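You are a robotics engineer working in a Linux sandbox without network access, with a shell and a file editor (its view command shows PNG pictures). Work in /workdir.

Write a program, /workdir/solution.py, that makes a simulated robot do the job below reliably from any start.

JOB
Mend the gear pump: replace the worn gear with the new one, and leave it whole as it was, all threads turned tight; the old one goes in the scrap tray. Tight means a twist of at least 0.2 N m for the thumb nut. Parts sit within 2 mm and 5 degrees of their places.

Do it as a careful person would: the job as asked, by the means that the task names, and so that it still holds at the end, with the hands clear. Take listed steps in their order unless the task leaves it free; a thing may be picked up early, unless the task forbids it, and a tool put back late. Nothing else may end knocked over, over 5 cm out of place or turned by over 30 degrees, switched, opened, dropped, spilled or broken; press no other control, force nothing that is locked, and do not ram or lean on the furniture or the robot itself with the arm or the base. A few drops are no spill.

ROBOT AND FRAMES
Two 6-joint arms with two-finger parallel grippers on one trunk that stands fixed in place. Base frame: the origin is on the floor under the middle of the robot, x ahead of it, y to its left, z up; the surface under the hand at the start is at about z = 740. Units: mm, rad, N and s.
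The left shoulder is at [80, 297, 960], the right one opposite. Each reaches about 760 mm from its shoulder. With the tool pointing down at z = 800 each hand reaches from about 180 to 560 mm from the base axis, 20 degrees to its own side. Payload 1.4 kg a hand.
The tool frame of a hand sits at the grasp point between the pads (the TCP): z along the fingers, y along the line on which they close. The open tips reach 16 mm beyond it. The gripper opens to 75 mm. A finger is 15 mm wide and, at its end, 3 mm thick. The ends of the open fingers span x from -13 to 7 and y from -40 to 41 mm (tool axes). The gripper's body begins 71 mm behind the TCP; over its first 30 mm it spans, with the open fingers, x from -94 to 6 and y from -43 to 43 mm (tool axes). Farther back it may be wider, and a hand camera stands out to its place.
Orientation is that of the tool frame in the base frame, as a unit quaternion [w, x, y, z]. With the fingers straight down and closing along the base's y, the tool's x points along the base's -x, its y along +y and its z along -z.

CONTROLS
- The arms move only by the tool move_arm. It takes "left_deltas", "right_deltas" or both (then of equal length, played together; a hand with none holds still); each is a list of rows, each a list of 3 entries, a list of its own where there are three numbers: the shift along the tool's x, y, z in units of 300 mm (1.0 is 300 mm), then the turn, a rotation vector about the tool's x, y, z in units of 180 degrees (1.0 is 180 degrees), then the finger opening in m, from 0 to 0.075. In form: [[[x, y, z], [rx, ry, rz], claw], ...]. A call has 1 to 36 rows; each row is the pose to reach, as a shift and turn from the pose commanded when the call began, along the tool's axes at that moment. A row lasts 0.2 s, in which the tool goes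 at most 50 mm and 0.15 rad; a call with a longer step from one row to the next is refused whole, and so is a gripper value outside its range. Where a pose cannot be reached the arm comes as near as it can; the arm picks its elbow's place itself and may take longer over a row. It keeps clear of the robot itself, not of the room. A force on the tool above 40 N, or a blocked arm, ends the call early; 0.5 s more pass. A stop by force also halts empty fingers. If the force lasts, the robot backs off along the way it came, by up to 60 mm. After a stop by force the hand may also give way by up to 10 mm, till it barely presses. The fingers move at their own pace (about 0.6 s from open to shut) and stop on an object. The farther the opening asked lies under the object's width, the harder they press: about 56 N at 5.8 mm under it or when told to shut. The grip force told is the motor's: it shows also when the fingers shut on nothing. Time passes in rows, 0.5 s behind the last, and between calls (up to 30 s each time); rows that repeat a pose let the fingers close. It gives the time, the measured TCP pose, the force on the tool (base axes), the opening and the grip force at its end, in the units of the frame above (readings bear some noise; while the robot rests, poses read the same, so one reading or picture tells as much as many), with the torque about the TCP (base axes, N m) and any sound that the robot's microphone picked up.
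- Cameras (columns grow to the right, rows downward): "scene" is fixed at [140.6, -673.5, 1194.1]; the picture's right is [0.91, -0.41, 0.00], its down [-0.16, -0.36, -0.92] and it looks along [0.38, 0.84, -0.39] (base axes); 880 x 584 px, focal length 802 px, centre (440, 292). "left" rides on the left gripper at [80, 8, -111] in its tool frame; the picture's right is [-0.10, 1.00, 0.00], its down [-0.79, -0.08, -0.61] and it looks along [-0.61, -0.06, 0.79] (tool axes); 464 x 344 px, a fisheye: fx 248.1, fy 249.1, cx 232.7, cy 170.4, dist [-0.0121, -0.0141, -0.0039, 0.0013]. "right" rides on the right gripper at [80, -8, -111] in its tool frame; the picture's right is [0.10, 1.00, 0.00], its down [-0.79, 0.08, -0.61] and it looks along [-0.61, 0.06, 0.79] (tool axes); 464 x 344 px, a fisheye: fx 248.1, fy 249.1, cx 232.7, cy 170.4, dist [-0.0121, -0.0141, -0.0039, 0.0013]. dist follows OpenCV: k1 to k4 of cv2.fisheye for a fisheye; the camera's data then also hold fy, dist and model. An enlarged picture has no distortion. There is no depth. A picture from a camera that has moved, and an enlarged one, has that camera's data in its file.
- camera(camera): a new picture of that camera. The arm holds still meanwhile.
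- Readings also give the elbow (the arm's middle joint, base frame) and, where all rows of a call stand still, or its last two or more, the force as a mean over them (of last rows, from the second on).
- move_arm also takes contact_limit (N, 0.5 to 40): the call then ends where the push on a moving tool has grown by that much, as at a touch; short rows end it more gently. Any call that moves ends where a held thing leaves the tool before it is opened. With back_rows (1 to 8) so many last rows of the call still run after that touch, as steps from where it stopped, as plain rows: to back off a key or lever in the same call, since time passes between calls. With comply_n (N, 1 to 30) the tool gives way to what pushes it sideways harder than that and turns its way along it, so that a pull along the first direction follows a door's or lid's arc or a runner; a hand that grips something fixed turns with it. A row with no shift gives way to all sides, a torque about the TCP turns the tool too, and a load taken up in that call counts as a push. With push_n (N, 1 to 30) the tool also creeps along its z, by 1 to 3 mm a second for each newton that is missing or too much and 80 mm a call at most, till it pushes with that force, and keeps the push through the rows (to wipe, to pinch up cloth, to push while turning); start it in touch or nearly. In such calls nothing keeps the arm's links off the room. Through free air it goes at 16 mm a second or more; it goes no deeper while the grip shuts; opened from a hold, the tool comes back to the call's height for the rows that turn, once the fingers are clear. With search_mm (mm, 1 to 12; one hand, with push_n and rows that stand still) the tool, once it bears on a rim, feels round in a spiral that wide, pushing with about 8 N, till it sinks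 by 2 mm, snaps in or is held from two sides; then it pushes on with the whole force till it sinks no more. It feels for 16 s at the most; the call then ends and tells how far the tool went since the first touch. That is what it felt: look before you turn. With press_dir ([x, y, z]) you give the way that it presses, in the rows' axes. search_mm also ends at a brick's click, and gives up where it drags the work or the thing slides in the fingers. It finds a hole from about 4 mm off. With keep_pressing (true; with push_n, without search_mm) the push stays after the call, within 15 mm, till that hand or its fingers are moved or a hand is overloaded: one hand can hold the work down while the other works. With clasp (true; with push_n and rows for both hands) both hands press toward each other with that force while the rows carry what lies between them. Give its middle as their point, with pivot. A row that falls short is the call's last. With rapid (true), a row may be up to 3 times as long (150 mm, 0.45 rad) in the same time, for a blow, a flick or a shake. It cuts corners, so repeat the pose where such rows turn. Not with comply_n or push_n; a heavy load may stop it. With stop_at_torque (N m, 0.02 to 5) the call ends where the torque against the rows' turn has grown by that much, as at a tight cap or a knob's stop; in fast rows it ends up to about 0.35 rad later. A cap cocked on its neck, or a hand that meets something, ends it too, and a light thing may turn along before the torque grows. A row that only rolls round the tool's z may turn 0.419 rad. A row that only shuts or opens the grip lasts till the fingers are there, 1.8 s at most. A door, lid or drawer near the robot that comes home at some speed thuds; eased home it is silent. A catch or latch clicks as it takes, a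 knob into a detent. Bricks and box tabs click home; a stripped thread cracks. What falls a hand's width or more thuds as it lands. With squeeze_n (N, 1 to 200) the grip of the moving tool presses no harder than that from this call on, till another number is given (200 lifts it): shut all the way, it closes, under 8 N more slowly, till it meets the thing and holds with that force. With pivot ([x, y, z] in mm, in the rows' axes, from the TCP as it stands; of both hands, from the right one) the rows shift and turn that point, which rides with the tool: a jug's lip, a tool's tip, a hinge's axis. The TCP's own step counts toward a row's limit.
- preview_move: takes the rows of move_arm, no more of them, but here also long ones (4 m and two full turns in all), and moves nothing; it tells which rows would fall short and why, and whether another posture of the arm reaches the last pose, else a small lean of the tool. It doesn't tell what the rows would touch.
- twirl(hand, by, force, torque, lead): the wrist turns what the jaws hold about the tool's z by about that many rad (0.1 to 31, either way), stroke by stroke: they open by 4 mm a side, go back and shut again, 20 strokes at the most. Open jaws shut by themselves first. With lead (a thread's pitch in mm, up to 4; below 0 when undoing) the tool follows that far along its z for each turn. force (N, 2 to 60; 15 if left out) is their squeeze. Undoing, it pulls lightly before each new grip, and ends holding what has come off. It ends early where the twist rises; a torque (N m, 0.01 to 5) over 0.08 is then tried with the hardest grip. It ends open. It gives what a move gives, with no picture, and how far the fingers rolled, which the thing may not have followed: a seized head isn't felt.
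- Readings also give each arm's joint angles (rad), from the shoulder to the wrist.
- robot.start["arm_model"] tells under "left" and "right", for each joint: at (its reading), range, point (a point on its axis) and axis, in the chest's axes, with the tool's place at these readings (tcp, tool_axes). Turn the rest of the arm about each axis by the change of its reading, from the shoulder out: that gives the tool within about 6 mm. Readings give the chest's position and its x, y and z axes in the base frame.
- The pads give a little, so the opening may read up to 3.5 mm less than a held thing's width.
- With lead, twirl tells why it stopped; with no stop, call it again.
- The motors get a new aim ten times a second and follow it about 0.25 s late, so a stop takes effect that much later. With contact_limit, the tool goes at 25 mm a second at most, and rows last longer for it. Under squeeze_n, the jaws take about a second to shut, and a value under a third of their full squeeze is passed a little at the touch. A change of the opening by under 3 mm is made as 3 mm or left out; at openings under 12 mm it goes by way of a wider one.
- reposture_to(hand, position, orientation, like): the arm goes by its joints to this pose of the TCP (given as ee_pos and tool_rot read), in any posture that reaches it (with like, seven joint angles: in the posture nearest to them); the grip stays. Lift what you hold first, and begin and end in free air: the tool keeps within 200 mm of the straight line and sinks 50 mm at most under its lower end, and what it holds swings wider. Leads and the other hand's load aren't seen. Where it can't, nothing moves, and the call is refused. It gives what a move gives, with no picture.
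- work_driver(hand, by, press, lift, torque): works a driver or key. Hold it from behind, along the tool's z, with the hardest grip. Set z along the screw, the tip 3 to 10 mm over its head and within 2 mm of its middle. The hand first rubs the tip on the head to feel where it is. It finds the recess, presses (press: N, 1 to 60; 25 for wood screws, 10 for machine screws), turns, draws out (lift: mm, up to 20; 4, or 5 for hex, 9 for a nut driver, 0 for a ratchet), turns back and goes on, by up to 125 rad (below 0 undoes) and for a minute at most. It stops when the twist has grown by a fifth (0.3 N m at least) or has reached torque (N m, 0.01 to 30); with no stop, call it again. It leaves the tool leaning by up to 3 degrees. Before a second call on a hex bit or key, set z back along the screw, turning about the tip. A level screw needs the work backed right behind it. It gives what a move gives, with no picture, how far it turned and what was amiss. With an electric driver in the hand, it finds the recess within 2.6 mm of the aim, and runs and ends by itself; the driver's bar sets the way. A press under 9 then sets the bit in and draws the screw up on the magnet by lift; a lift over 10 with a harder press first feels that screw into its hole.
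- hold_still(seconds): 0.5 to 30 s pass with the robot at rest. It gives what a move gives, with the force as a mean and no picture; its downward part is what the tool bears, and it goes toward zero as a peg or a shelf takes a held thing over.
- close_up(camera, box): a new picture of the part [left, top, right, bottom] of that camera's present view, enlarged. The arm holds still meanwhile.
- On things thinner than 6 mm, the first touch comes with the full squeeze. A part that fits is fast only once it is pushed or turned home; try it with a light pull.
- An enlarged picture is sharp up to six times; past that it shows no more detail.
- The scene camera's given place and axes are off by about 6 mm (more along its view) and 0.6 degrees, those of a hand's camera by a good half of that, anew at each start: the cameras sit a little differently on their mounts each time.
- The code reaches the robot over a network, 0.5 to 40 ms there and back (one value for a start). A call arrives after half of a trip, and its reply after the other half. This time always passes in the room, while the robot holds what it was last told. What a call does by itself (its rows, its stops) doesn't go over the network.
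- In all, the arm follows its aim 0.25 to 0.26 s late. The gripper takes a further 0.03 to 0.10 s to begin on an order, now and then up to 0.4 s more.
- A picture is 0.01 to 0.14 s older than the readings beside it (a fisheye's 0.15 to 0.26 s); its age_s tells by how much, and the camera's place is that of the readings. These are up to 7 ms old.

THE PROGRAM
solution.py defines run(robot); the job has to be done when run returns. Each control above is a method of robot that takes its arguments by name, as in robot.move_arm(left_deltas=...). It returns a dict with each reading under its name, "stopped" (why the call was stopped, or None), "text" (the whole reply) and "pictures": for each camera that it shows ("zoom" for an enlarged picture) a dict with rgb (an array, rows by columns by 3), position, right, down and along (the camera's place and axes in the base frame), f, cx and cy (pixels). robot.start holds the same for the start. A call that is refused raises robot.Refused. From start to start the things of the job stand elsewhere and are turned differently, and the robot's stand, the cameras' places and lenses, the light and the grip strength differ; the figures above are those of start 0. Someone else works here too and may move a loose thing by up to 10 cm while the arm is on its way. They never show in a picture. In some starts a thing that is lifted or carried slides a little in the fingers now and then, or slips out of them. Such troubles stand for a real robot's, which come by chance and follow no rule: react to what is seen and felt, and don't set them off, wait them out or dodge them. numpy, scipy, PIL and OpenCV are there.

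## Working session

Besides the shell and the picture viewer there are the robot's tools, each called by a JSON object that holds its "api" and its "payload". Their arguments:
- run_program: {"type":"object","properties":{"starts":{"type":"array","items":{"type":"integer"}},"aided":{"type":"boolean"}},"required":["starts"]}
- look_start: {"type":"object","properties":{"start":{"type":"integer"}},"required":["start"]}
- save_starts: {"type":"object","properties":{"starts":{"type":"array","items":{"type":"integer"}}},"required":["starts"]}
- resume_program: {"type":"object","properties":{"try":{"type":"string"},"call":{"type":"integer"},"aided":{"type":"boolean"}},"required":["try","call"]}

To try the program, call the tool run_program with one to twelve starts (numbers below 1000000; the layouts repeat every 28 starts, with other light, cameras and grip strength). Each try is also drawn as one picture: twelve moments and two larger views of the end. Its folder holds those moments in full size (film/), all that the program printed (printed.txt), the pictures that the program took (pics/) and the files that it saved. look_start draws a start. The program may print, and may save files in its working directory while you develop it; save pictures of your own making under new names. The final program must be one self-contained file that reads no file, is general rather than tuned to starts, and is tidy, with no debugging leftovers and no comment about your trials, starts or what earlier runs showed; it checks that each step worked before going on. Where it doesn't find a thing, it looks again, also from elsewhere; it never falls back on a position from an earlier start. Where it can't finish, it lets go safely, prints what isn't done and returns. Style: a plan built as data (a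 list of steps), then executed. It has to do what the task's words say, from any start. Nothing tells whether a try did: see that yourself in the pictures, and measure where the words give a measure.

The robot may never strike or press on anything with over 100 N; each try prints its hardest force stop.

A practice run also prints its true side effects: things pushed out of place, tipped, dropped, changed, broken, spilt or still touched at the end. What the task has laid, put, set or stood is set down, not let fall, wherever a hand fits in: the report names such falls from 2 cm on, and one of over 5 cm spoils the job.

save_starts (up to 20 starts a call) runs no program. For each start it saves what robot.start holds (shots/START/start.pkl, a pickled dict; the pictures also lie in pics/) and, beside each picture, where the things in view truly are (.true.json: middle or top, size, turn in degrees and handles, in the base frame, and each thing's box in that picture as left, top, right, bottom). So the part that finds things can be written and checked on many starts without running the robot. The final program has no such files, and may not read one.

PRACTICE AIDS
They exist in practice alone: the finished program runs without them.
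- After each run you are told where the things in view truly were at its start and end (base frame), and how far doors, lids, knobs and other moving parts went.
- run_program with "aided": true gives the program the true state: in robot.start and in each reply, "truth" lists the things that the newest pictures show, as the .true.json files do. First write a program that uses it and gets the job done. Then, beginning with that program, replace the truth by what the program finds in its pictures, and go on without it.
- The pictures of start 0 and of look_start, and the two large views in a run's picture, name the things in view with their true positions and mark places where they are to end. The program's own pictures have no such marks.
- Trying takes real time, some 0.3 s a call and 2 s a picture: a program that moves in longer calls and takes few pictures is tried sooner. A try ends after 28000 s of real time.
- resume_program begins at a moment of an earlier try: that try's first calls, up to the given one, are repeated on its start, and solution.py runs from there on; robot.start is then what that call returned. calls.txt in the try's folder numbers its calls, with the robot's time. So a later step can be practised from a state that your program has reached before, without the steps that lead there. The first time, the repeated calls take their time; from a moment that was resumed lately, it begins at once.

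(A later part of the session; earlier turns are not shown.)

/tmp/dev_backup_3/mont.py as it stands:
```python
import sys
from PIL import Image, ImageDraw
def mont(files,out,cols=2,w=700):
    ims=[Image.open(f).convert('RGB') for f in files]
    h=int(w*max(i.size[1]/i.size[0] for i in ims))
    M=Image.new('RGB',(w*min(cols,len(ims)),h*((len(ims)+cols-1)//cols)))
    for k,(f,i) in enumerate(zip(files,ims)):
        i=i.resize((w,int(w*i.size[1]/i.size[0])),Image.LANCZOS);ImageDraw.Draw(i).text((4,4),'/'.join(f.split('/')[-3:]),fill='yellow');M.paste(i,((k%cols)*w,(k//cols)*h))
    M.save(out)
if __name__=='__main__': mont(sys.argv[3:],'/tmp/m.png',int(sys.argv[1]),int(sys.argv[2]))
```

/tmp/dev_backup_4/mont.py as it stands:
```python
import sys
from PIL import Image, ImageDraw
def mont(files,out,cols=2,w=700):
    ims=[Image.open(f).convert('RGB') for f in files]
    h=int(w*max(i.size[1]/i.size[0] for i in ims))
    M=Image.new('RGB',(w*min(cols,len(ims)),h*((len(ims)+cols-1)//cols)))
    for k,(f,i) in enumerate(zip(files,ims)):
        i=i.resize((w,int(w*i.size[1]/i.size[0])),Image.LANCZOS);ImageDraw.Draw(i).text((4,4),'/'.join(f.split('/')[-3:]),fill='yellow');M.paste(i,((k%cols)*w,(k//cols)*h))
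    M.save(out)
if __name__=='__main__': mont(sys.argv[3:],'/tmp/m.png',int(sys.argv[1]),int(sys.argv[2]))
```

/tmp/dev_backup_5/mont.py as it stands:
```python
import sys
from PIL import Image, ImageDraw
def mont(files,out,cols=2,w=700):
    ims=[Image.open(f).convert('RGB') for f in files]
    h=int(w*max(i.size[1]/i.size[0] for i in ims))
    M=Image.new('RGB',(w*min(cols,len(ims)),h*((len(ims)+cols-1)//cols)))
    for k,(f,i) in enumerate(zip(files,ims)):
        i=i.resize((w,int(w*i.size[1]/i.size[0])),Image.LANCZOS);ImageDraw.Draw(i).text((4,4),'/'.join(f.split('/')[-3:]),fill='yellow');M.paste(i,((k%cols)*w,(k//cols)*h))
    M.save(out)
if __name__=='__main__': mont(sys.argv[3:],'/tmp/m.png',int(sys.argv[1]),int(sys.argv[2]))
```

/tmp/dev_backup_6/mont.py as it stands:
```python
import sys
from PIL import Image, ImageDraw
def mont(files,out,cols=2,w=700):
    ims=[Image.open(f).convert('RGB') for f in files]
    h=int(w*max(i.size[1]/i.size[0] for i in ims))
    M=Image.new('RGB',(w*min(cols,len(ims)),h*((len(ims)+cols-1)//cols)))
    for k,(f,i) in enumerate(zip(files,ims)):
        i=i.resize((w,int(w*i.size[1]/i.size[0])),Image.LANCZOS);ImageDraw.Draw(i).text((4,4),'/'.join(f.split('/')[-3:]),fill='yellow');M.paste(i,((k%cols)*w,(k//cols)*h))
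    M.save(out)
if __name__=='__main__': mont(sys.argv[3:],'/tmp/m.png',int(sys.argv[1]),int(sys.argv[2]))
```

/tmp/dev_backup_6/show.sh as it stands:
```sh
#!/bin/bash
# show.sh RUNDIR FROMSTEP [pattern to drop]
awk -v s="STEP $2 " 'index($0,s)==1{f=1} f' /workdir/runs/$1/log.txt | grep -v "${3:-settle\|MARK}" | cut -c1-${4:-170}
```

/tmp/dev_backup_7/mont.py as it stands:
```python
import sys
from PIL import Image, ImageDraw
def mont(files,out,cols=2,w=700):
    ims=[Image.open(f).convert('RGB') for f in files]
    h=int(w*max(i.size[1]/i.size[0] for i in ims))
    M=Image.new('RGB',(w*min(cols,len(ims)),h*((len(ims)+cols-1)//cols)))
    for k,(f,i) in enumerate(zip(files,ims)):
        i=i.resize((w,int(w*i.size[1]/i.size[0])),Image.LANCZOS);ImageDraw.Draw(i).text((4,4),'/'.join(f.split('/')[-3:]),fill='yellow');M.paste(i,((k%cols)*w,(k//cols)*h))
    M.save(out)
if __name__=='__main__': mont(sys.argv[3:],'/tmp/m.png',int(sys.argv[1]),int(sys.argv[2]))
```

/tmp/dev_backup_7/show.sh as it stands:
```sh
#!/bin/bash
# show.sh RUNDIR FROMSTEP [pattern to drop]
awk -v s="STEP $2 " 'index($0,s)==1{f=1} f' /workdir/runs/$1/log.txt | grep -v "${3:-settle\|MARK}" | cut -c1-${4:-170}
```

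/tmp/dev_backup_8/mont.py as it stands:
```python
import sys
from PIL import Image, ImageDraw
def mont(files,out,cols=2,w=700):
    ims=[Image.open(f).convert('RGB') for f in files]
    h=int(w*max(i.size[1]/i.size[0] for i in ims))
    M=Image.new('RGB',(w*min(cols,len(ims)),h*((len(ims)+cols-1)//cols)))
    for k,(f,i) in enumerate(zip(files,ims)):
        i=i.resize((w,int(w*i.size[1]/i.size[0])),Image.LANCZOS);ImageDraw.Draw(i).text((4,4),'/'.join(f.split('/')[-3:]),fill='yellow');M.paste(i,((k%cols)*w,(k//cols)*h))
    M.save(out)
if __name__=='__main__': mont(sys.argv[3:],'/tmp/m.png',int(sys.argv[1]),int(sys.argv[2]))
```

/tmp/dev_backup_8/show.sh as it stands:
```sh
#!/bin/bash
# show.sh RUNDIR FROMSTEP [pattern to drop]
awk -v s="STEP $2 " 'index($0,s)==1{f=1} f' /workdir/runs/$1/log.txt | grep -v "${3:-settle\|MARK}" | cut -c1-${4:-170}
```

```bash
cd /workdir; grep -n "STOP" runs/056_start172/log.txt | cut -c1-330; dev/show.sh 056_start172 6 'colour\|MARK\|slide\|held' 200 | head -9; dev/show.sh 056_start172 6 'colour\|MARK\|slide\|held' 200 | grep -B6 -A12 "arm was blocked" | head -30 | cut -c1-160; ls runs/056_start172/o | grep "^02[56]" | grep jpg | tr '\n' ' '; ls runs/056_start172/film; python dev/mont.py 3 520 runs/056_start172/film/02_*.png runs/056_start172/map.png runs/056_start172/film/01_*.png
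```

```text
228:   STOP left stops so far: 1 | stopped in row 16 (left hand): the arm was blocked; the commanded pose is now the measured one
633:   STOP left stops so far: 2 | stopped in row 1 (left hand): the arm was blocked; the commanded pose is now the measured one
1055:   STOP left stops so far: 2 | stopped in row 14 (left hand): the torque grew by the amount asked; the commanded pose is now the measured one
1130:   STOP left stops so far: 2 | stopped in row 15 (left hand): the torque grew by the amount asked; the commanded pose is now the measured one
1187:   STOP left stops so far: 2 | stopped in row 23 (left hand): the torque grew by the amount asked; the commanded pose is now the measured one
1325:   STOP left stops so far: 2 | stopped in row 3 (left hand): the torque grew by the amount asked; the commanded pose is now the measured one
STEP 6 take off thumb nut 3 call 252 t 488.4
sweep [ 20.   -95.09  44.91]
  sight FAILED 0.15 663
  sight 0.65 595 corr [14.7 -5.5 18.9 -1.6 -4.3 -0.3]
    settle 2 False [-2.5 -1.3 -9.6  0.1  0.8 -0.4] trim [ -8.9  -0.5 -20.1   0.8   2.9  -0.2]
    settle 1 False [ -4.   -0.7 -21.3   0.3   1.5  -0.2] trim [ -1.8  -1.8 -16.4   0.2   1.2  -0.7]
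    settle 1 False [ -9.4  -0.1 -27.7   0.8   2.9  -0.3] trim [ -5.9  -1.5 -20.9   0.6   2.2  -0.6]
  closed on thumb nut w 0.0 F [ 2.2  1.1 10.3] [ 0.02 -0.03 -0.02]
TROUBLE the fingers missed the thumb nut
  closed on thumb nut w 24.4 F [ 0.5 -1.5  0.6] [ 0.05  0.02 -0.01]
  stroke z 64.0 rose 0.5 [-0.4  1.8 -3.2 -0.2  0.7 -0.4] [12.7 -6.2 -2.6] [-0.01  0.21 -0.09]
    settle 0 True [-0.7 -0.2 -1.2 -0.2 -0.3 -0.3] trim [-1.   0.4 -2.4  0.   0.5 -0.1]
  closed on thumb nut w 24.4 F [-1.7  1.   1. ] [-0.04 -0.21  0.02]
  stroke z 64.3 rose 14.0 [ 4.7 -0.7 10.2 -0.8 -1.3  0. ] [ 4.6 -1.6  0.5] [-0.01  0.05  0.  ]
    settle 5 True [ 1.1 -0.4  2.9 -0.4 -0.5 -0. ] trim [ 0.4 -2.2  1.  -0.  -0.4 -0. ]
   STOP left stops so far: 1 | stopped in row 16 (left hand): the arm was blocked; the commanded pose is now the measured one
TROUBLE the left arm stopped in row 16 (left hand): the arm was blocked; the commanded pose is now the measured one
    settle 3 True [ 1.1 -0.2  1.9 -0.  -0.5  0. ] trim [-12.   -0.4  -8.4  -0.    1.6   0. ]
  down [-1.   0.2 -2.5  0.   0.3 -0.1] [-1.8 -0.2  1.5]
STEP 7 take off thumb nut 4 call 391 t 727.5
sweep [ 30.  -63.1  16.9]
  sight 0.61 648 corr [ 3.4 -2.2 -1.8  0.3 -0.7 -0.2]
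    settle 1 True [-0.6  0.4 -3.   0.   0.1 -0.1] trim [-9.  -0.7 -7.7 -0.2  1.5 -0.1]
    settle 1 True [ 0.3 -0.4  0.   0.1  0.2 -0.1] trim [ -9.9   0.2 -11.6  -0.1   1.7  -0.2]
    settle 0 True [ 0.5  0.2 -0.9  0.1 -0.1  0.2] trim [ -9.9   0.2 -11.6  -0.1   1.7  -0.2]
  closed on thumb nut w 24.9 F [-7.2  1.6 -0.9] [ 0.03 -0.04  0.05]
  stroke z 58.2 rose 0.7 [ 0.2 -0.9 -1.6 -0.1 -0.1 -0.8] [-6.9  5.  -0.2] [ 0.12  0.17 -0.11]
    settle 1 True [ 1.2 -0.3  1.7  0.2 -0.2  0.1] trim [-8.9  0.2 -9.8 -0.   1.5 -0.1]
  closed on thumb nut w 24.6 F [-2.8  0.1 -0.4] [ 0.08 -0.01  0.03]
--
  line up [-11.4   1.5 -47.7   0.4   3.4  -0.2]
    settle 5 True [-0.3 -0.5  1.5 -0.1 -0.2  0.1] trim [-5.5 -0.3 -6.6 -0.3  1.1  0. ]
    settle 5 False [12.6 -2.  -7.5 -0.7 -3.3 -0.5] trim [ 13.4  -3.  -17.2  -0.2  -3.2  -0.4]
  sight FAILED 0.15 443
  sight 0.61 496 corr [-15.9   2.3 -10.3   1.2   3.6  -0.3]
  line up [ 33.2  -7.2 -19.7  -2.8  -7.6  -0.1]
   STOP left stops so far: 2 | stopped in row 1 (left hand): the arm was blocked; the commanded pose is now the measured one
TROUBLE the left arm stopped in row 1 (left hand): the arm was blocked; the commanded pose is now the measured one
    settle 3 True [-0.1  2.2  0.6  0.1  0.2  0.4] trim [ 1.8  2.9  9.4  1.5 -0.7 -0.5]
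0256_sight.jpg 00_0s.png
01_81s.png
02_140s.png
03_280s.png
04_549s.png
05_839s.png
06_1036s.png
07_1416s.png
08_1929s.png
09_2507s.png
10_2783s.png
11_3240s.png
```

View /tmp/m.png

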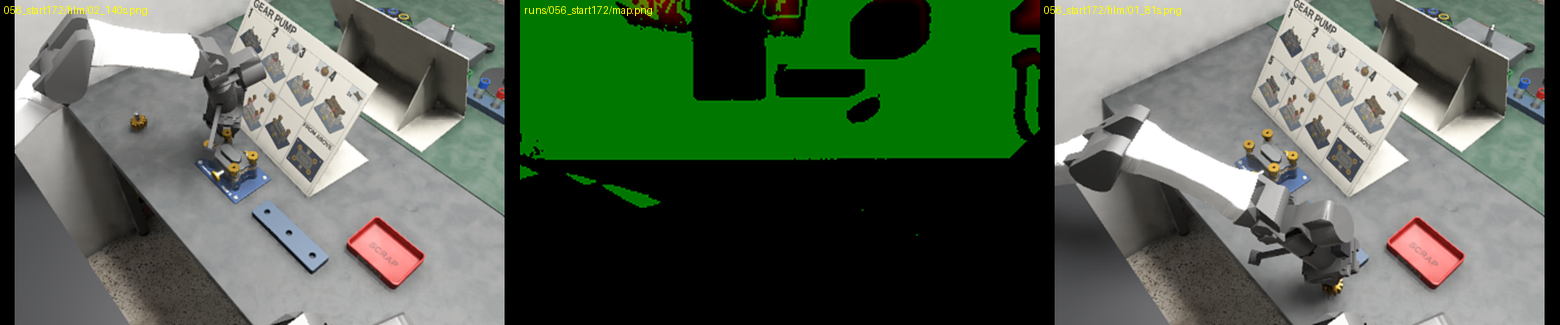

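```bash
cd /workdir; ls runs/056_start172/o | grep "^02[4-7]" | grep jpg | tr '\n' ' '; grep -n "sight" runs/056_start172/log.txt | awk '{print}' | cut -c1-90 | sed -n 8,40p; python dev/mont.py 3 520 $(ls runs/056_start172/o/02[4-7]*sight.jpg | head -3)
```

```text
0247_held.jpg 0256_sight.jpg 0272_sight.jpg 158:  sight FAILED 0.15 663
159:  sight 0.65 595 corr [14.7 -5.5 18.9 -1.6 -4.3 -0.3]
166:  sight FAILED 0.21 678
167:  sight 0.58 811 corr [-19.8   7.  -16.1   1.9   4.8   0.3]
236:  sight 0.61 648 corr [ 3.4 -2.2 -1.8  0.3 -0.7 -0.2]
330:  sight 0.60 702 corr [ 1.3 -1.3  0.5 -0.6 -0.1  0. ]
332:  sight 0.56 705 corr [-0.3  0.3  0.6  0.1  0.1  0.1]
346:  sight 0.69 672 corr [-0.4 -0.6 -0.4  0.2  0.  -0.1]
348:  sight 0.67 695 corr [-0.1  0.1  0.2  0.1  0.  -0. ]
356:  sight 0.66 604 corr [ 1.6 -0.4  0.6  0.1 -0.5 -0.3]
357:  sight 0.71 619 corr [-2.  -1.3  1.3 -0.2  0.4  0.1]
358:  sight 0.63 526 corr [ 2.   2.  -0.3  0.3 -0.4  0.2]
359:  sight 0.69 399 corr [ 0.9 -2.9  0.9 -0.3 -0.5 -0.2]
362:  sight 0.67 570 corr [-0.6  3.4 -1.8  0.3  0.4  0.1]
363:  sight 0.70 469 corr [-1.6 -1.8  1.  -0.3  0.1 -0.1]
364:  sight 0.63 438 corr [ 2.3  2.5 -2.3  0.6 -0.2  0.2]
365:  sight 0.68 484 corr [ 1.5 -3.   0.2 -0.6 -0.6 -0.2]
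369:  sight 0.59 499 corr [-5.3  1.6  0.3  0.   0.6 -0.1]
373:  sight 0.66 605 corr [ 1.6  0.7 -0.9  0.2 -0.2  0. ]
374:  sight 0.73 620 corr [-2.2 -1.2  0.5 -0.2  0.1 -0. ]
375:  sight 0.66 526 corr [ 2.6  2.3  0.2  0.4 -0.3  0.3]
376:  sight 0.74 403 corr [ 1.2 -2.9  1.1 -0.3 -0.5 -0.1]
409:  sight 0.64 559 corr [-2.4  1.8 -3.   0.2  0.8 -0.3]
415:  sight 0.59 949 corr [ 1.6  1.8  0.  -0.1 -0.   0.1]
417:  sight 0.57 941 corr [-0.2  0.6  0.4  0.   0.1 -0.1]
431:  sight 0.76 331 corr [12.1 -1.3 -0.2  0.4 -4.2  1.5]
432:  sight 0.58 356 corr [ 0.1 -0.6 -1.6 -0.7 -0.  -1. ]
433:  sight 0.61 346 corr [-2.3  1.9  3.1  0.5  0.3 -0.5]
445:  sight 0.68 293 corr [ 0.9 -0.3 -0.9  0.1 -0.4 -0.1]
453:  sight 0.61 775 corr [-0.2 -0.8 -0.1  0.1 -0.  -0.1]
466:  sight 0.64 754 corr [-0.1 -0.8 -0.8 -0.1 -0.  -0.1]
470:  sight 0.59 697 corr [-0.5  1.   0.4  0.1  0.1 -0.2]
475:  sight 0.58 726 corr [-0.7 -2.   0.1 -0.1  0.  -0.3]
```

View /tmp/m.png

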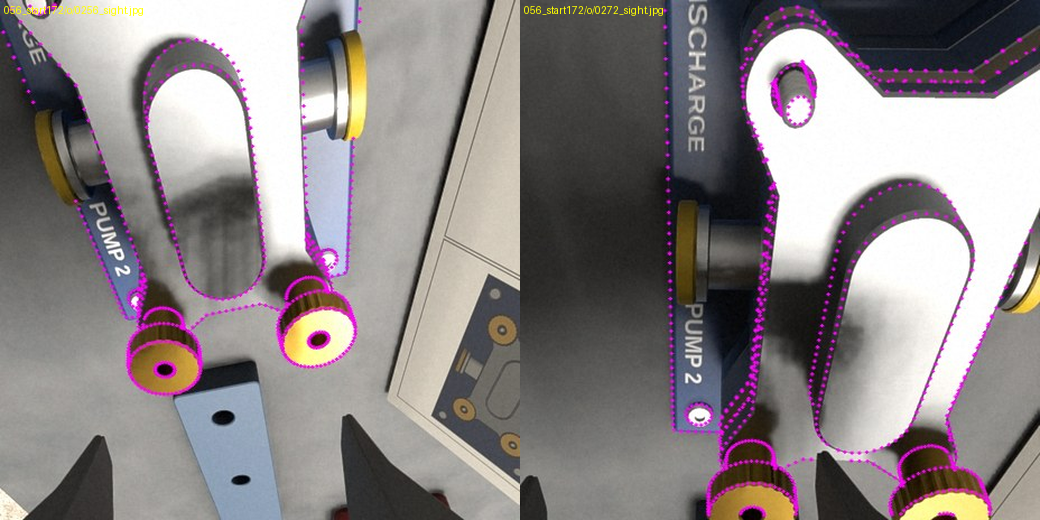

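```bash
cd /workdir/dev; ls; wc -l *.py; cat final.sh; cat go.sh
```

```text
arm.py
b2.py
b2.sh
base.py
bench.py
build.sh
cam.py
dbg.py
devrun.py
drop.sh
drops.py
ed.py
env.py
final.sh
geo.py
go.sh
job.py
log.py
main.py
mont.py
off.py
offjob.py
shapes.py
show.sh
stats.py
steps.py
things.py
vision.py
x.py
   311 arm.py
    21 b2.py
    24 base.py
    30 bench.py
    46 cam.py
    16 dbg.py
    35 devrun.py
    16 drops.py
     9 ed.py
    26 env.py
   176 geo.py
   603 job.py
    34 log.py
    35 main.py
    10 mont.py
     8 off.py
     6 offjob.py
   150 shapes.py
    20 stats.py
   393 steps.py
   268 things.py
   203 vision.py
     2 x.py
  2442 total
#!/bin/bash
cd /workdir/dev
cat geo.py shapes.py vision.py arm.py things.py job.py steps.py main.py | grep -v '#DEV' > ../solution.py
python -m pyflakes ../solution.py; grep -n 'log(\|shot(\|mark(\|_R\[' ../solution.py | grep -v 'np.log\|landmark('
cd /tmp; python -c "import runpy; runpy.run_path('/workdir/solution.py')" && wc -l /workdir/solution.py
#!/bin/bash
# go.sh new LAST [DROPS] | go.sh RUN CALL LAST [DROPS] [FIRST]
cd /workdir/dev
if [ "$1" = new ]; then echo -e "def run(robot):\n    rng = np.random.default_rng(int(robot.start['pictures']['left']['rgb'].sum()))\n    _DROPS.update(${3:-[]}); job = Job(Counting(robot)); log('DROPS', _DROPS)\n    play(job, 0, $2)" > /tmp/r.py
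else echo -e "def run(robot):\n    job, index = restore(robot, '$1', $2); _DROPS.update(${4:-[]})\n    play(upgrade(job), ${5:-index}, $3)" > /tmp/r.py; fi
./build.sh job.py steps.py main.py devrun.py /tmp/r.py; python -m pyflakes ../solution.py 2>/dev/null | grep -v "imported but\|redefinition"
cd /tmp; python -c "import runpy; runpy.run_path('/workdir/solution.py')" && echo built
```

```bash
cd /workdir/dev; cat steps.py
```

```text
# ---------------------------------------------------------------- the job

THREAD, HEAD, TIGHT = 6.0, 19.5, 0.45
WORK_ZONE = np.array([-206, -560, 480])  # the work keeps within these distances from the pump: in front, right and left


class Job(Bench):
    """The steps of the repair. Each can be begun anew from whatever state a trouble has left."""

    def ready_hands(self):
        for arm in (self.right, self.left):
            self.park(arm)
            for yaw in (0.5, -0.5, 0):
                arm.pause()
                if arm.calibrate():
                    break
                arm.move(tool_pose(arm.aim[:3, 3], yaw, EASY_PITCH))

    def over_pump(self, off, yaw, reach=10):
        arm = self.left
        self.travel(arm, arm.within_reach(tool_pose(self.pump.frame[:3, 3] + off, yaw, EASY_PITCH)), 75)
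        return self.sight(arm, reach)

    def find_pump(self):
        arm = self.left
        arm.forget()
        self.pump.lost = True
        for vantage in VANTAGES:
            self.scan(arm, vantage, [self.holder, self.pump])
            if not self.pump.lost:
                break
        else:
            raise Trouble("the pump was not found")
        self.holder.lost = True
        arm.set_landmark(self.pump.frame)
        self.sight(arm, 30)
        views = [self.over_pump(off, yaw, 14) for off, yaw in
                 (((-50, 0, 170), 0), ((-40, 70, 140), -1.1), ((-40, -70, 140), 0.9), ((-30, 0, 130), 0))]
        if views.count(None) > 1:
            raise Trouble("the pump was not seen well")
        front, right, arm.border = self.pump.frame[[0, 1, 1], 3] + WORK_ZONE
        self.zone = (CELLS[..., 0] > front) & (CELLS[..., 1] > right) & (CELLS[..., 1] < arm.border - 20)

    def survey(self):
        wanted = [self.tray, self.holder, self.new_gear]
        x, y = self.pump.frame[:2, 3]
        for count, vantage in enumerate([(x - 170, y + 200), (x - 170, y), (x - 170, y - 200), (x - 70, y - 260)] + VANTAGES):
            self.scan(self.left, vantage, wanted)
            if count >= 3 and not any(thing.lost for thing in wanted):
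                break
        for thing in (self.tray, self.new_gear):
            if thing.lost:
                self.find(self.right, thing)
        self.note_clutter()
        Image.fromarray(np.uint8(np.dstack([self.clutter, (self.bare_votes > 0) * 120, self.clutter * 0]))[::-1, ::-1]).save('map.png')  #DEV

    def lay_out_new_gear(self):
        self.bring_near(self.left, self.new_gear, Seat(self.pump, pose([0, 0, 75]), 0), range(0, 30, 5))

    def sweep(self, stud):
        """The pitch, and the least and greatest yaw, with which the left hand can turn the nut on a stud."""
        arm, head, best = self.left, apply(self.pump.frame, [*stud, NUT_SEAT + HEAD]), (0, None)
        yaws = arm.bearing(head) + np.radians(np.arange(-130, 131, 5))
        for pitch in np.radians([15, 20, 25, 30]):
            fits = [min(arm.slack(tool_pose(head + rise * UP, yaw, pitch, 9.5)) for rise in (-5, 30)) > 7 for yaw in yaws]
            runs, count = ndimage.label(fits)
            for run in range(1, count + 1):
                if np.sum(runs == run) > best[0] + 6:
                    best = np.sum(runs == run), (pitch, *yaws[runs == run][[0, -1]])
        if best[1] is None:
            raise Trouble("a thumb nut is out of reach")
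        return best[1]

    def stroke(self, nut, pitch, start, end, **options):
        """Turns the held nut from one yaw to another, following the thread; returns why it stopped early, if it did."""
        arm, rise = self.left, (end - start) / (2 * np.pi)
        stopped = arm.move(nut.grasp(end, pitch, rise), depth=9.5, **options)
        nut.seat = raised(nut.seat, (arm.heading(arm.tool) - start) / (2 * np.pi))
        self.update_pump()
        return stopped

    def grip_nut(self, nut, yaw, pitch):
        arm, nut.grip = self.left, NUT_GRIPS[0]
        self.travel(arm, nut.grasp(yaw, pitch, 32), 75)
        if self.sight(arm) is None:
            raise Trouble("the pump was not seen well")
        arm.settle(nut.grasp(yaw, pitch, 20), opening=48, within=3, height=4)
        arm.settle(nut.grasp(yaw, pitch, 8), pace=8, within=2.5, height=3)
        arm.settle(nut.grasp(yaw, pitch), opening=36, pace=4, height=1.2)
        self.close_on(arm, nut)

    def regrip(self, nut, yaw, pitch):
        arm = self.left
        arm.held, arm.effort = None, np.zeros(3)
        arm.grip(36)
        arm.settle(nut.grasp(yaw, pitch), depth=9.5, within=3.5, height=2.5)
        self.close_on(arm, nut)

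    def unscrew(self, index):
        arm, nut = self.left, self.nuts[index]
        if nut.seat is not None:
            pitch, low, high = self.sweep(STUDS[index])
            log('sweep', np.degrees([pitch, low, high]))  #DEV
            self.grip_nut(nut, low, pitch)
            for _ in range(int(2.2 * THREAD * 2 * np.pi / (high - low))):
                start = arm.tool
                arm.effort = 3.5 * UP * (nut.seat[2, 3] > NUT_SEAT + THREAD / 2)
                self.stroke(nut, pitch, low, high)
                log(f'  stroke z {nut.seat[2, 3]:.1f} rose {arm.tool[2, 3] - start[2, 3]:.1f}', dd(difference(arm.tool, arm.aim)), arm.force, arm.torque)  #DEV
                if arm.tool[2, 3] - start[2, 3] > 5:
                    break
                nut.seat[2, 3] = min(nut.seat[2, 3], NUT_SEAT + THREAD)
                self.regrip(nut, low, pitch)
            else:
                raise Trouble("a thumb nut does not come off")
            arm.effort = nut.kind.weight * UP
            arm.settle(nut.grasp(high, pitch, 18), pace=4, within=3, height=4)
            nut.seat = None
            self.update_pump()
            self.put_aside(arm)

    def lift_off(self, name, side):
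        """Moves a part from the pump to where the arm on that side can fetch it."""
        thing = getattr(self, name)
        if thing.seat is not None and not self.pass_on(thing, getattr(self, side)):
            raise Trouble(f"the {thing.name} can't be moved aside")

    def gear_in(self, view, bore):
        """The fit of the gear in a bore, in the pump's frame, and how brown the gear's face is."""
        blockers = self.left.fingers() + [(HOUSING, self.pump.frame)]
        guesses = [self.pump.frame @ upright([*bore, GEAR_SEAT], yaw) for yaw in np.radians(range(0, 30, 5))]
        fit = search([view], self.worn_gear.parts, guesses, 1, (0.6, 0.6, 0.6, 1, 1, 6), blockers, 1, 6, (1, 0.6, 0.35))
        face = apply(self.pump.frame, np.c_[arc(*bore, 12), np.full(36, PLATE_SEAT)])
        red, _, blue = np.log(np.median(sample(view.rgb, view.project(face)[None])[0], 0) + 8.0)
        shot(f'bore{bore[1]}', view, self.worn_gear.parts, fit, blockers)  #DEV
        log(f'  bore {bore} {fit.score:.2f} {fit.count} phase {np.degrees(yaw_of(inverse(self.pump.frame) @ fit.frame)):.1f} brown {red - blue:.2f}')  #DEV
        return upright([*bore, GEAR_SEAT], yaw_of(inverse(self.pump.frame) @ fit.frame)), fit.score, red - blue

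    def views_of_gears(self):
        for off, yaw in (((-20, 0, 120), 0), ((10, 0, 110), 0.3), ((0, 30, 120), -1.0), ((0, -30, 120), 1.0)):
            view = self.over_pump(off, yaw)
            if view is not None:
                yield view

    def tell_gears_apart(self):
        for view in self.views_of_gears():
            sound, worn = sorted((self.gear_in(view, bore) for bore in BORES), key=lambda gear: gear[2])
            if worn[2] - sound[2] > 0.15 and min(worn[1], sound[1]) > 0.4:
                self.worn_gear.seat, self.sound_gear.seat = worn[0], sound[0]
                return self.update_pump()
        raise Trouble("the worn gear can't be told from the sound one")

    def in_tray(self):
        gear = self.worn_gear
        local = apply(inverse(self.tray.frame) @ gear.frame, GEAR.centre)
        return not gear.lost and np.all(np.abs(local) < [60, 45, 34])

    def scrap_worn_gear(self):
        arm, gear = self.right, self.worn_gear
        self.make_ready(arm)
        if not self.in_tray():
            way = self.bring_near(arm, gear, Spot(self.tray.frame[:3, 3] + 4 * UP))
            self.make_ready(arm)
            self.take(arm, gear, way)
            self.travel(arm, raised(way.goal, 40))
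            if self.sight(arm, 25) is None:
                raise Trouble("the scrap tray has moved")
            self.set_down(arm, Spot(self.tray.frame[:3, 3] + 4 * UP), way.goal)
            self.travel(arm, arm.within_reach(raised(arm.aim, 70)), 75)
            gear.lost = not self.look(arm, gear)
        if not self.in_tray():
            raise Trouble("the worn gear is not seen in the scrap tray")

    def height_over(self, seat):
        arm = self.left
        return (arm.tool @ arm.hold)[2, 3] - seat.point[2]

    def line_up(self, seat, rough):
        """Brings the held thing just over its seat by sight; returns the tool's pose for the thing seated."""
        arm, entry = self.left, self.left.held.kind.entry
        for count in range(5):
            self.sight(arm)
            self.check_grip(arm)
            goal = self.goal_at(arm, seat, rough)
            miss = difference(seat.frame_for(arm.held, arm.tool @ arm.hold), arm.tool @ arm.hold)
            log('  line up', dd(miss))  #DEV
            off = np.linalg.norm(miss[:2]) + 25 * abs(miss[5])
            if count == 4 or (off < 0.7 + 0.2 * count and np.linalg.norm(miss[3:5]) < 0.03 and -miss[2] < entry + 6):
                return goal
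            if off > 3:
                arm.settle(raised(goal, max(-miss[2], entry + 4)), pace=6)
            arm.settle(raised(goal, entry + 3.5), pace=6, within=0.6, height=1.2)

    def slide_in(self, seat, goal, end):
        """Lowers the held thing in short steps, against its drift, and stirs it where it catches; tells if it got down."""
        arm, kind = self.left, self.left.held.kind
        stalls, push = 0, 0.0
        while stalls < 9 and self.height_over(seat) > end + 1.5:
            height = self.height_over(seat)
            entered = height < kind.entry - 2.5
            if entered:
                goal = shifted(goal, (arm.tool[:3, 3] - goal[:3, 3]) * [0.5, 0.5, 0])
            arm.goal = arm.read_for(raised(goal, max(end, height - (4 if entered else 2))))
            stir = arc(0, 0, 0.25 * stalls)[::4] * (-1) ** stalls if stalls > 2 else []
            arm.exert(*[[x, y, kind.weight - push] for x, y in [*stir, (0, 0), (0, 0)]])
            miss = difference(arm.goal, arm.read)
            arm.trim += miss * [0.5, 0.5, 0, 0.5, 0.5, 0.5] * (not entered)
            sank = height - self.height_over(seat)
            log(f'  slide stalls {stalls} push {push:.1f} height {self.height_over(seat):.1f}', dd(-miss), arm.force)  #DEV
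            stalls += sank < 0.7
            push = min(push + 0.5, 1.5 + entered) if sank < 0.7 else max(push - 0.3 * (sank > 3), 0)
        return self.height_over(seat) <= end + 3

    def insert(self, seat, rough, end):
        """Lets the held thing slide into its seat, down to the height end over it."""
        arm, thing = self.left, self.left.held
        self.travel(arm, raised(self.goal_at(arm, seat, rough), seat.hover))
        for _ in range(6):
            goal = self.line_up(seat, rough)
            trim = arm.trim.copy()
            if self.slide_in(seat, goal, end):
                return
            arm.trim, arm.effort = trim, thing.kind.weight * UP
            arm.settle(raised(goal, thing.kind.entry + 6), pace=4, within=2, height=3)
        raise Trouble(f"the {thing.name} does not go into its place")

    def lies_in(self, thing, local):
        """Looks whether a part lies in the pump as it should; if not, it counts as lost."""
        thing.seat, thing.astray = local, False
        self.update_pump()
        for off, yaw in (((-50, 0, 110), 0), ((-40, 50, 110), -0.9), ((-40, -50, 110), 0.9)):
            view = self.over_pump(off, yaw)
            if view is not None:
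                guesses = [self.pump.frame @ raised(local, rise) for rise in (0, 4, 9, 15, 22)]
                blockers = self.blockers(self.left, thing)
                fit = search([view], thing.parts, guesses, 2, (0.7, 0.7, 3, 2, 2, 4), blockers, 1, 8, FINE)
                shot('seated', view, thing.parts, fit, blockers)  #DEV
                fit.frame = inverse(self.pump.frame) @ fit.frame
                log(f'  seated {thing.name} {fit.score:.2f} {fit.count}', dd(difference(fit.frame, local)))  #DEV
                if (fit.score > 0.42 and abs(fit.frame[2, 3] - local[2, 3]) < 2 and tilt_of(fit.frame) < 3
                        and self.is_likely(self.left, thing, thing.frame, [view], blockers)):
                    return True
        thing.seat, thing.lost, thing.astray = None, True, True
        self.update_pump()
        return False

    def fit_part(self, thing, local, period):
        arm, seat = self.left, Seat(self.pump, local, period)
        way = self.bring_near(arm, thing, seat, range(0, 35, 5))
        self.take(arm, thing, way)
        self.insert(seat, way.goal, 0)
        arm.exert(-2 * UP)
        log(f'  home {self.height_over(seat):.1f}')  #DEV
        self.let_go(arm)
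        if not self.lies_in(thing, local):
            raise Trouble(f"the {thing.name} does not lie as it should")

    def fit_new_gear(self):
        for view in self.views_of_gears():
            seat, score, _ = self.gear_in(view, self.sound_gear.seat[:2, 3])
            if score > 0.4:
                self.sound_gear.seat = seat
                break
        sound = self.sound_gear.seat
        self.fit_part(self.new_gear, upright([0, -sound[1, 3], GEAR_SEAT], np.pi / 12 - yaw_of(sound)), np.pi / 6)

    def put_back(self, name, height):
        self.fit_part(getattr(self, name), pose([0, 0, height]), 2 * np.pi)

    def has_caught(self):
        """Tries the held nut with a light pull."""
        arm = self.left
        before = arm.tool[2, 3]
        arm.exert(3.5 * UP, 3.5 * UP)
        rise = arm.tool[2, 3] - before
        log(f'  pull rose {rise:.1f}')  #DEV
        if rise > 3.5:
            arm.exert(*np.outer([2, 1, 0, -1, -2, -2.5], UP))
        else:
            arm.exert(np.zeros(3))
        return rise <= 3.5

    def start_nut(self, index):
        """Sets a nut on its stud and turns it till its thread has caught."""
        arm, nut = self.left, self.nuts[index]
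        pitch, low, high = self.sweep(STUDS[index])
        seat = Seat(self.pump, pose([*STUDS[index], NUT_SEAT]), 0)
        self.take(arm, nut, self.bring_near(arm, nut, seat, [np.degrees(pitch)]))
        self.insert(seat, tool_pose(seat.point + HEAD * UP, high, pitch, 9.5), THREAD)
        for _ in range(4):
            nut.seat, arm.effort = raised(seat.local, THREAD), -2.5 * UP
            self.update_pump()
            self.stroke(nut, pitch, high, low, stop_at_torque=0.25)
            if self.has_caught():
                return self.regrip(nut, high, pitch)
            if self.height_over(seat) > THREAD + 3:
                break
            self.regrip(nut, high, pitch)
        nut.seat = None
        self.update_pump()
        raise Trouble("the thread of a thumb nut does not catch")

    def screw_on(self, index):
        """Runs a nut down its stud till it meets the cover."""
        arm, nut = self.left, self.nuts[index]
        pitch, low, high = self.sweep(STUDS[index])
        if nut.seat is None:
            self.start_nut(index)
        else:
            self.grip_nut(nut, high, pitch)
        stops = 0
        while nut.seat[2, 3] > NUT_SEAT - 3:
            arm.effort = -2 * UP
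            stops = stops + 1 if self.stroke(nut, pitch, high, low, stop_at_torque=0.25) else 0
            log(f'  stroke z {nut.seat[2, 3]:.1f} tool {arm.tool[2, 3]:.1f}', dd(difference(arm.tool, arm.aim)), arm.force, arm.torque, stops)  #DEV
            if stops and nut.seat[2, 3] < NUT_SEAT + 0.4 * stops + 0.1:
                self.let_go(arm)
                nut.seat[2, 3] = NUT_SEAT
                return self.update_pump()
            if stops == 3:
                break
            self.regrip(nut, high, pitch)
        self.let_go(arm)
        nut.seat[2, 3] = NUT_SEAT + THREAD / 3
        self.unscrew(index)
        raise Trouble("a thumb nut does not run down as it should")

    def tighten(self, index):
        """Turns a nut on in small steps, till the twist is well over what is asked for, friction of the joints included."""
        arm, nut = self.left, self.nuts[index]
        pitch, low, high = self.sweep(STUDS[index])
        first = min(high, (low + high) / 2 + 0.7)
        self.grip_nut(nut, first, pitch)
        for _ in range(4):
            yaw, twists = first, [0, 0]
            while yaw > max(low + 0.1, first - 2):
                yaw -= np.clip(TIGHT - twists[-1], 0.15, 0.4) / 2.5
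                arm.move(nut.grasp(yaw, pitch), depth=9.5)
                lag = arm.heading(arm.tool) - yaw
                twists.append((arm.torque[2] + 10 * lag) / 2)
                log(f'  twist {np.degrees(first - yaw):.0f} {twists[-1]:.2f} lag {np.degrees(lag):.1f}', arm.torque, arm.force, arm.width)  #DEV
                if min(twists[-2:]) > TIGHT:
                    return self.let_go(arm)
            self.regrip(nut, first, pitch)
        raise Trouble("a thumb nut does not get tight")

    def clear_hands(self):
        for arm in (self.left, self.right):
            self.park(arm)

    def empty_hands(self):
        for arm in (self.left, self.right):
            if arm.held and arm.held.seat is not None:
                self.let_go(arm)
            elif arm.held:
                self.put_aside(arm)

    def recover(self):
        """Brings things back in order after a trouble: the hands empty, and each loose part known and on the table."""
        self.empty_hands()
        for thing in (self.new_gear, self.worn_gear, self.plate, self.cover, *self.nuts):
            if thing.astray and thing.seat is not None:
                self.lies_in(thing, thing.seat)
            if thing.frame is not None and (thing.lost or thing.astray):
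                self.find(self.arm_for(thing.middle), thing)
                scrapped = thing is self.worn_gear and self.in_tray()
                if thing.astray and not scrapped and (len(thing.failed_grasps) > 2 or not self.pass_on(thing, self.left)):
                    self.drag_clear(self.arm_for(thing.middle), thing)
                    raise Trouble(f"the {thing.name} lay where it could not be gripped")
                thing.astray = False


CROSSWISE = (0, 2, 1, 3)
PLAN = [
    ("get the hands ready", Job.ready_hands),
    ("find the pump", Job.find_pump),
    ("find the new gear, the tray and free places", Job.survey),
    ("stand the new gear up within reach", Job.lay_out_new_gear),
    *[(f"take off thumb nut {index + 1}", Job.unscrew, index) for index in range(4)],
    ("take off the cover", Job.lift_off, "cover", "left"),
    ("take off the wear plate", Job.lift_off, "plate", "left"),
    ("tell the worn gear from the sound one", Job.tell_gears_apart),
    ("take out the worn gear", Job.lift_off, "worn_gear", "right"),
    ("put the worn gear in the scrap tray", Job.scrap_worn_gear),
    ("fit the new gear", Job.fit_new_gear),
    ("put the wear plate back", Job.put_back, "plate", PLATE_SEAT),
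    ("put the cover back", Job.put_back, "cover", COVER_SEAT),
    *[(f"screw on thumb nut {index + 1}", Job.screw_on, index) for index in CROSSWISE],
    *[(f"tighten thumb nut {index + 1}", Job.tighten, index) for index in CROSSWISE],
    ("take the hands clear", Job.clear_hands),
]
```

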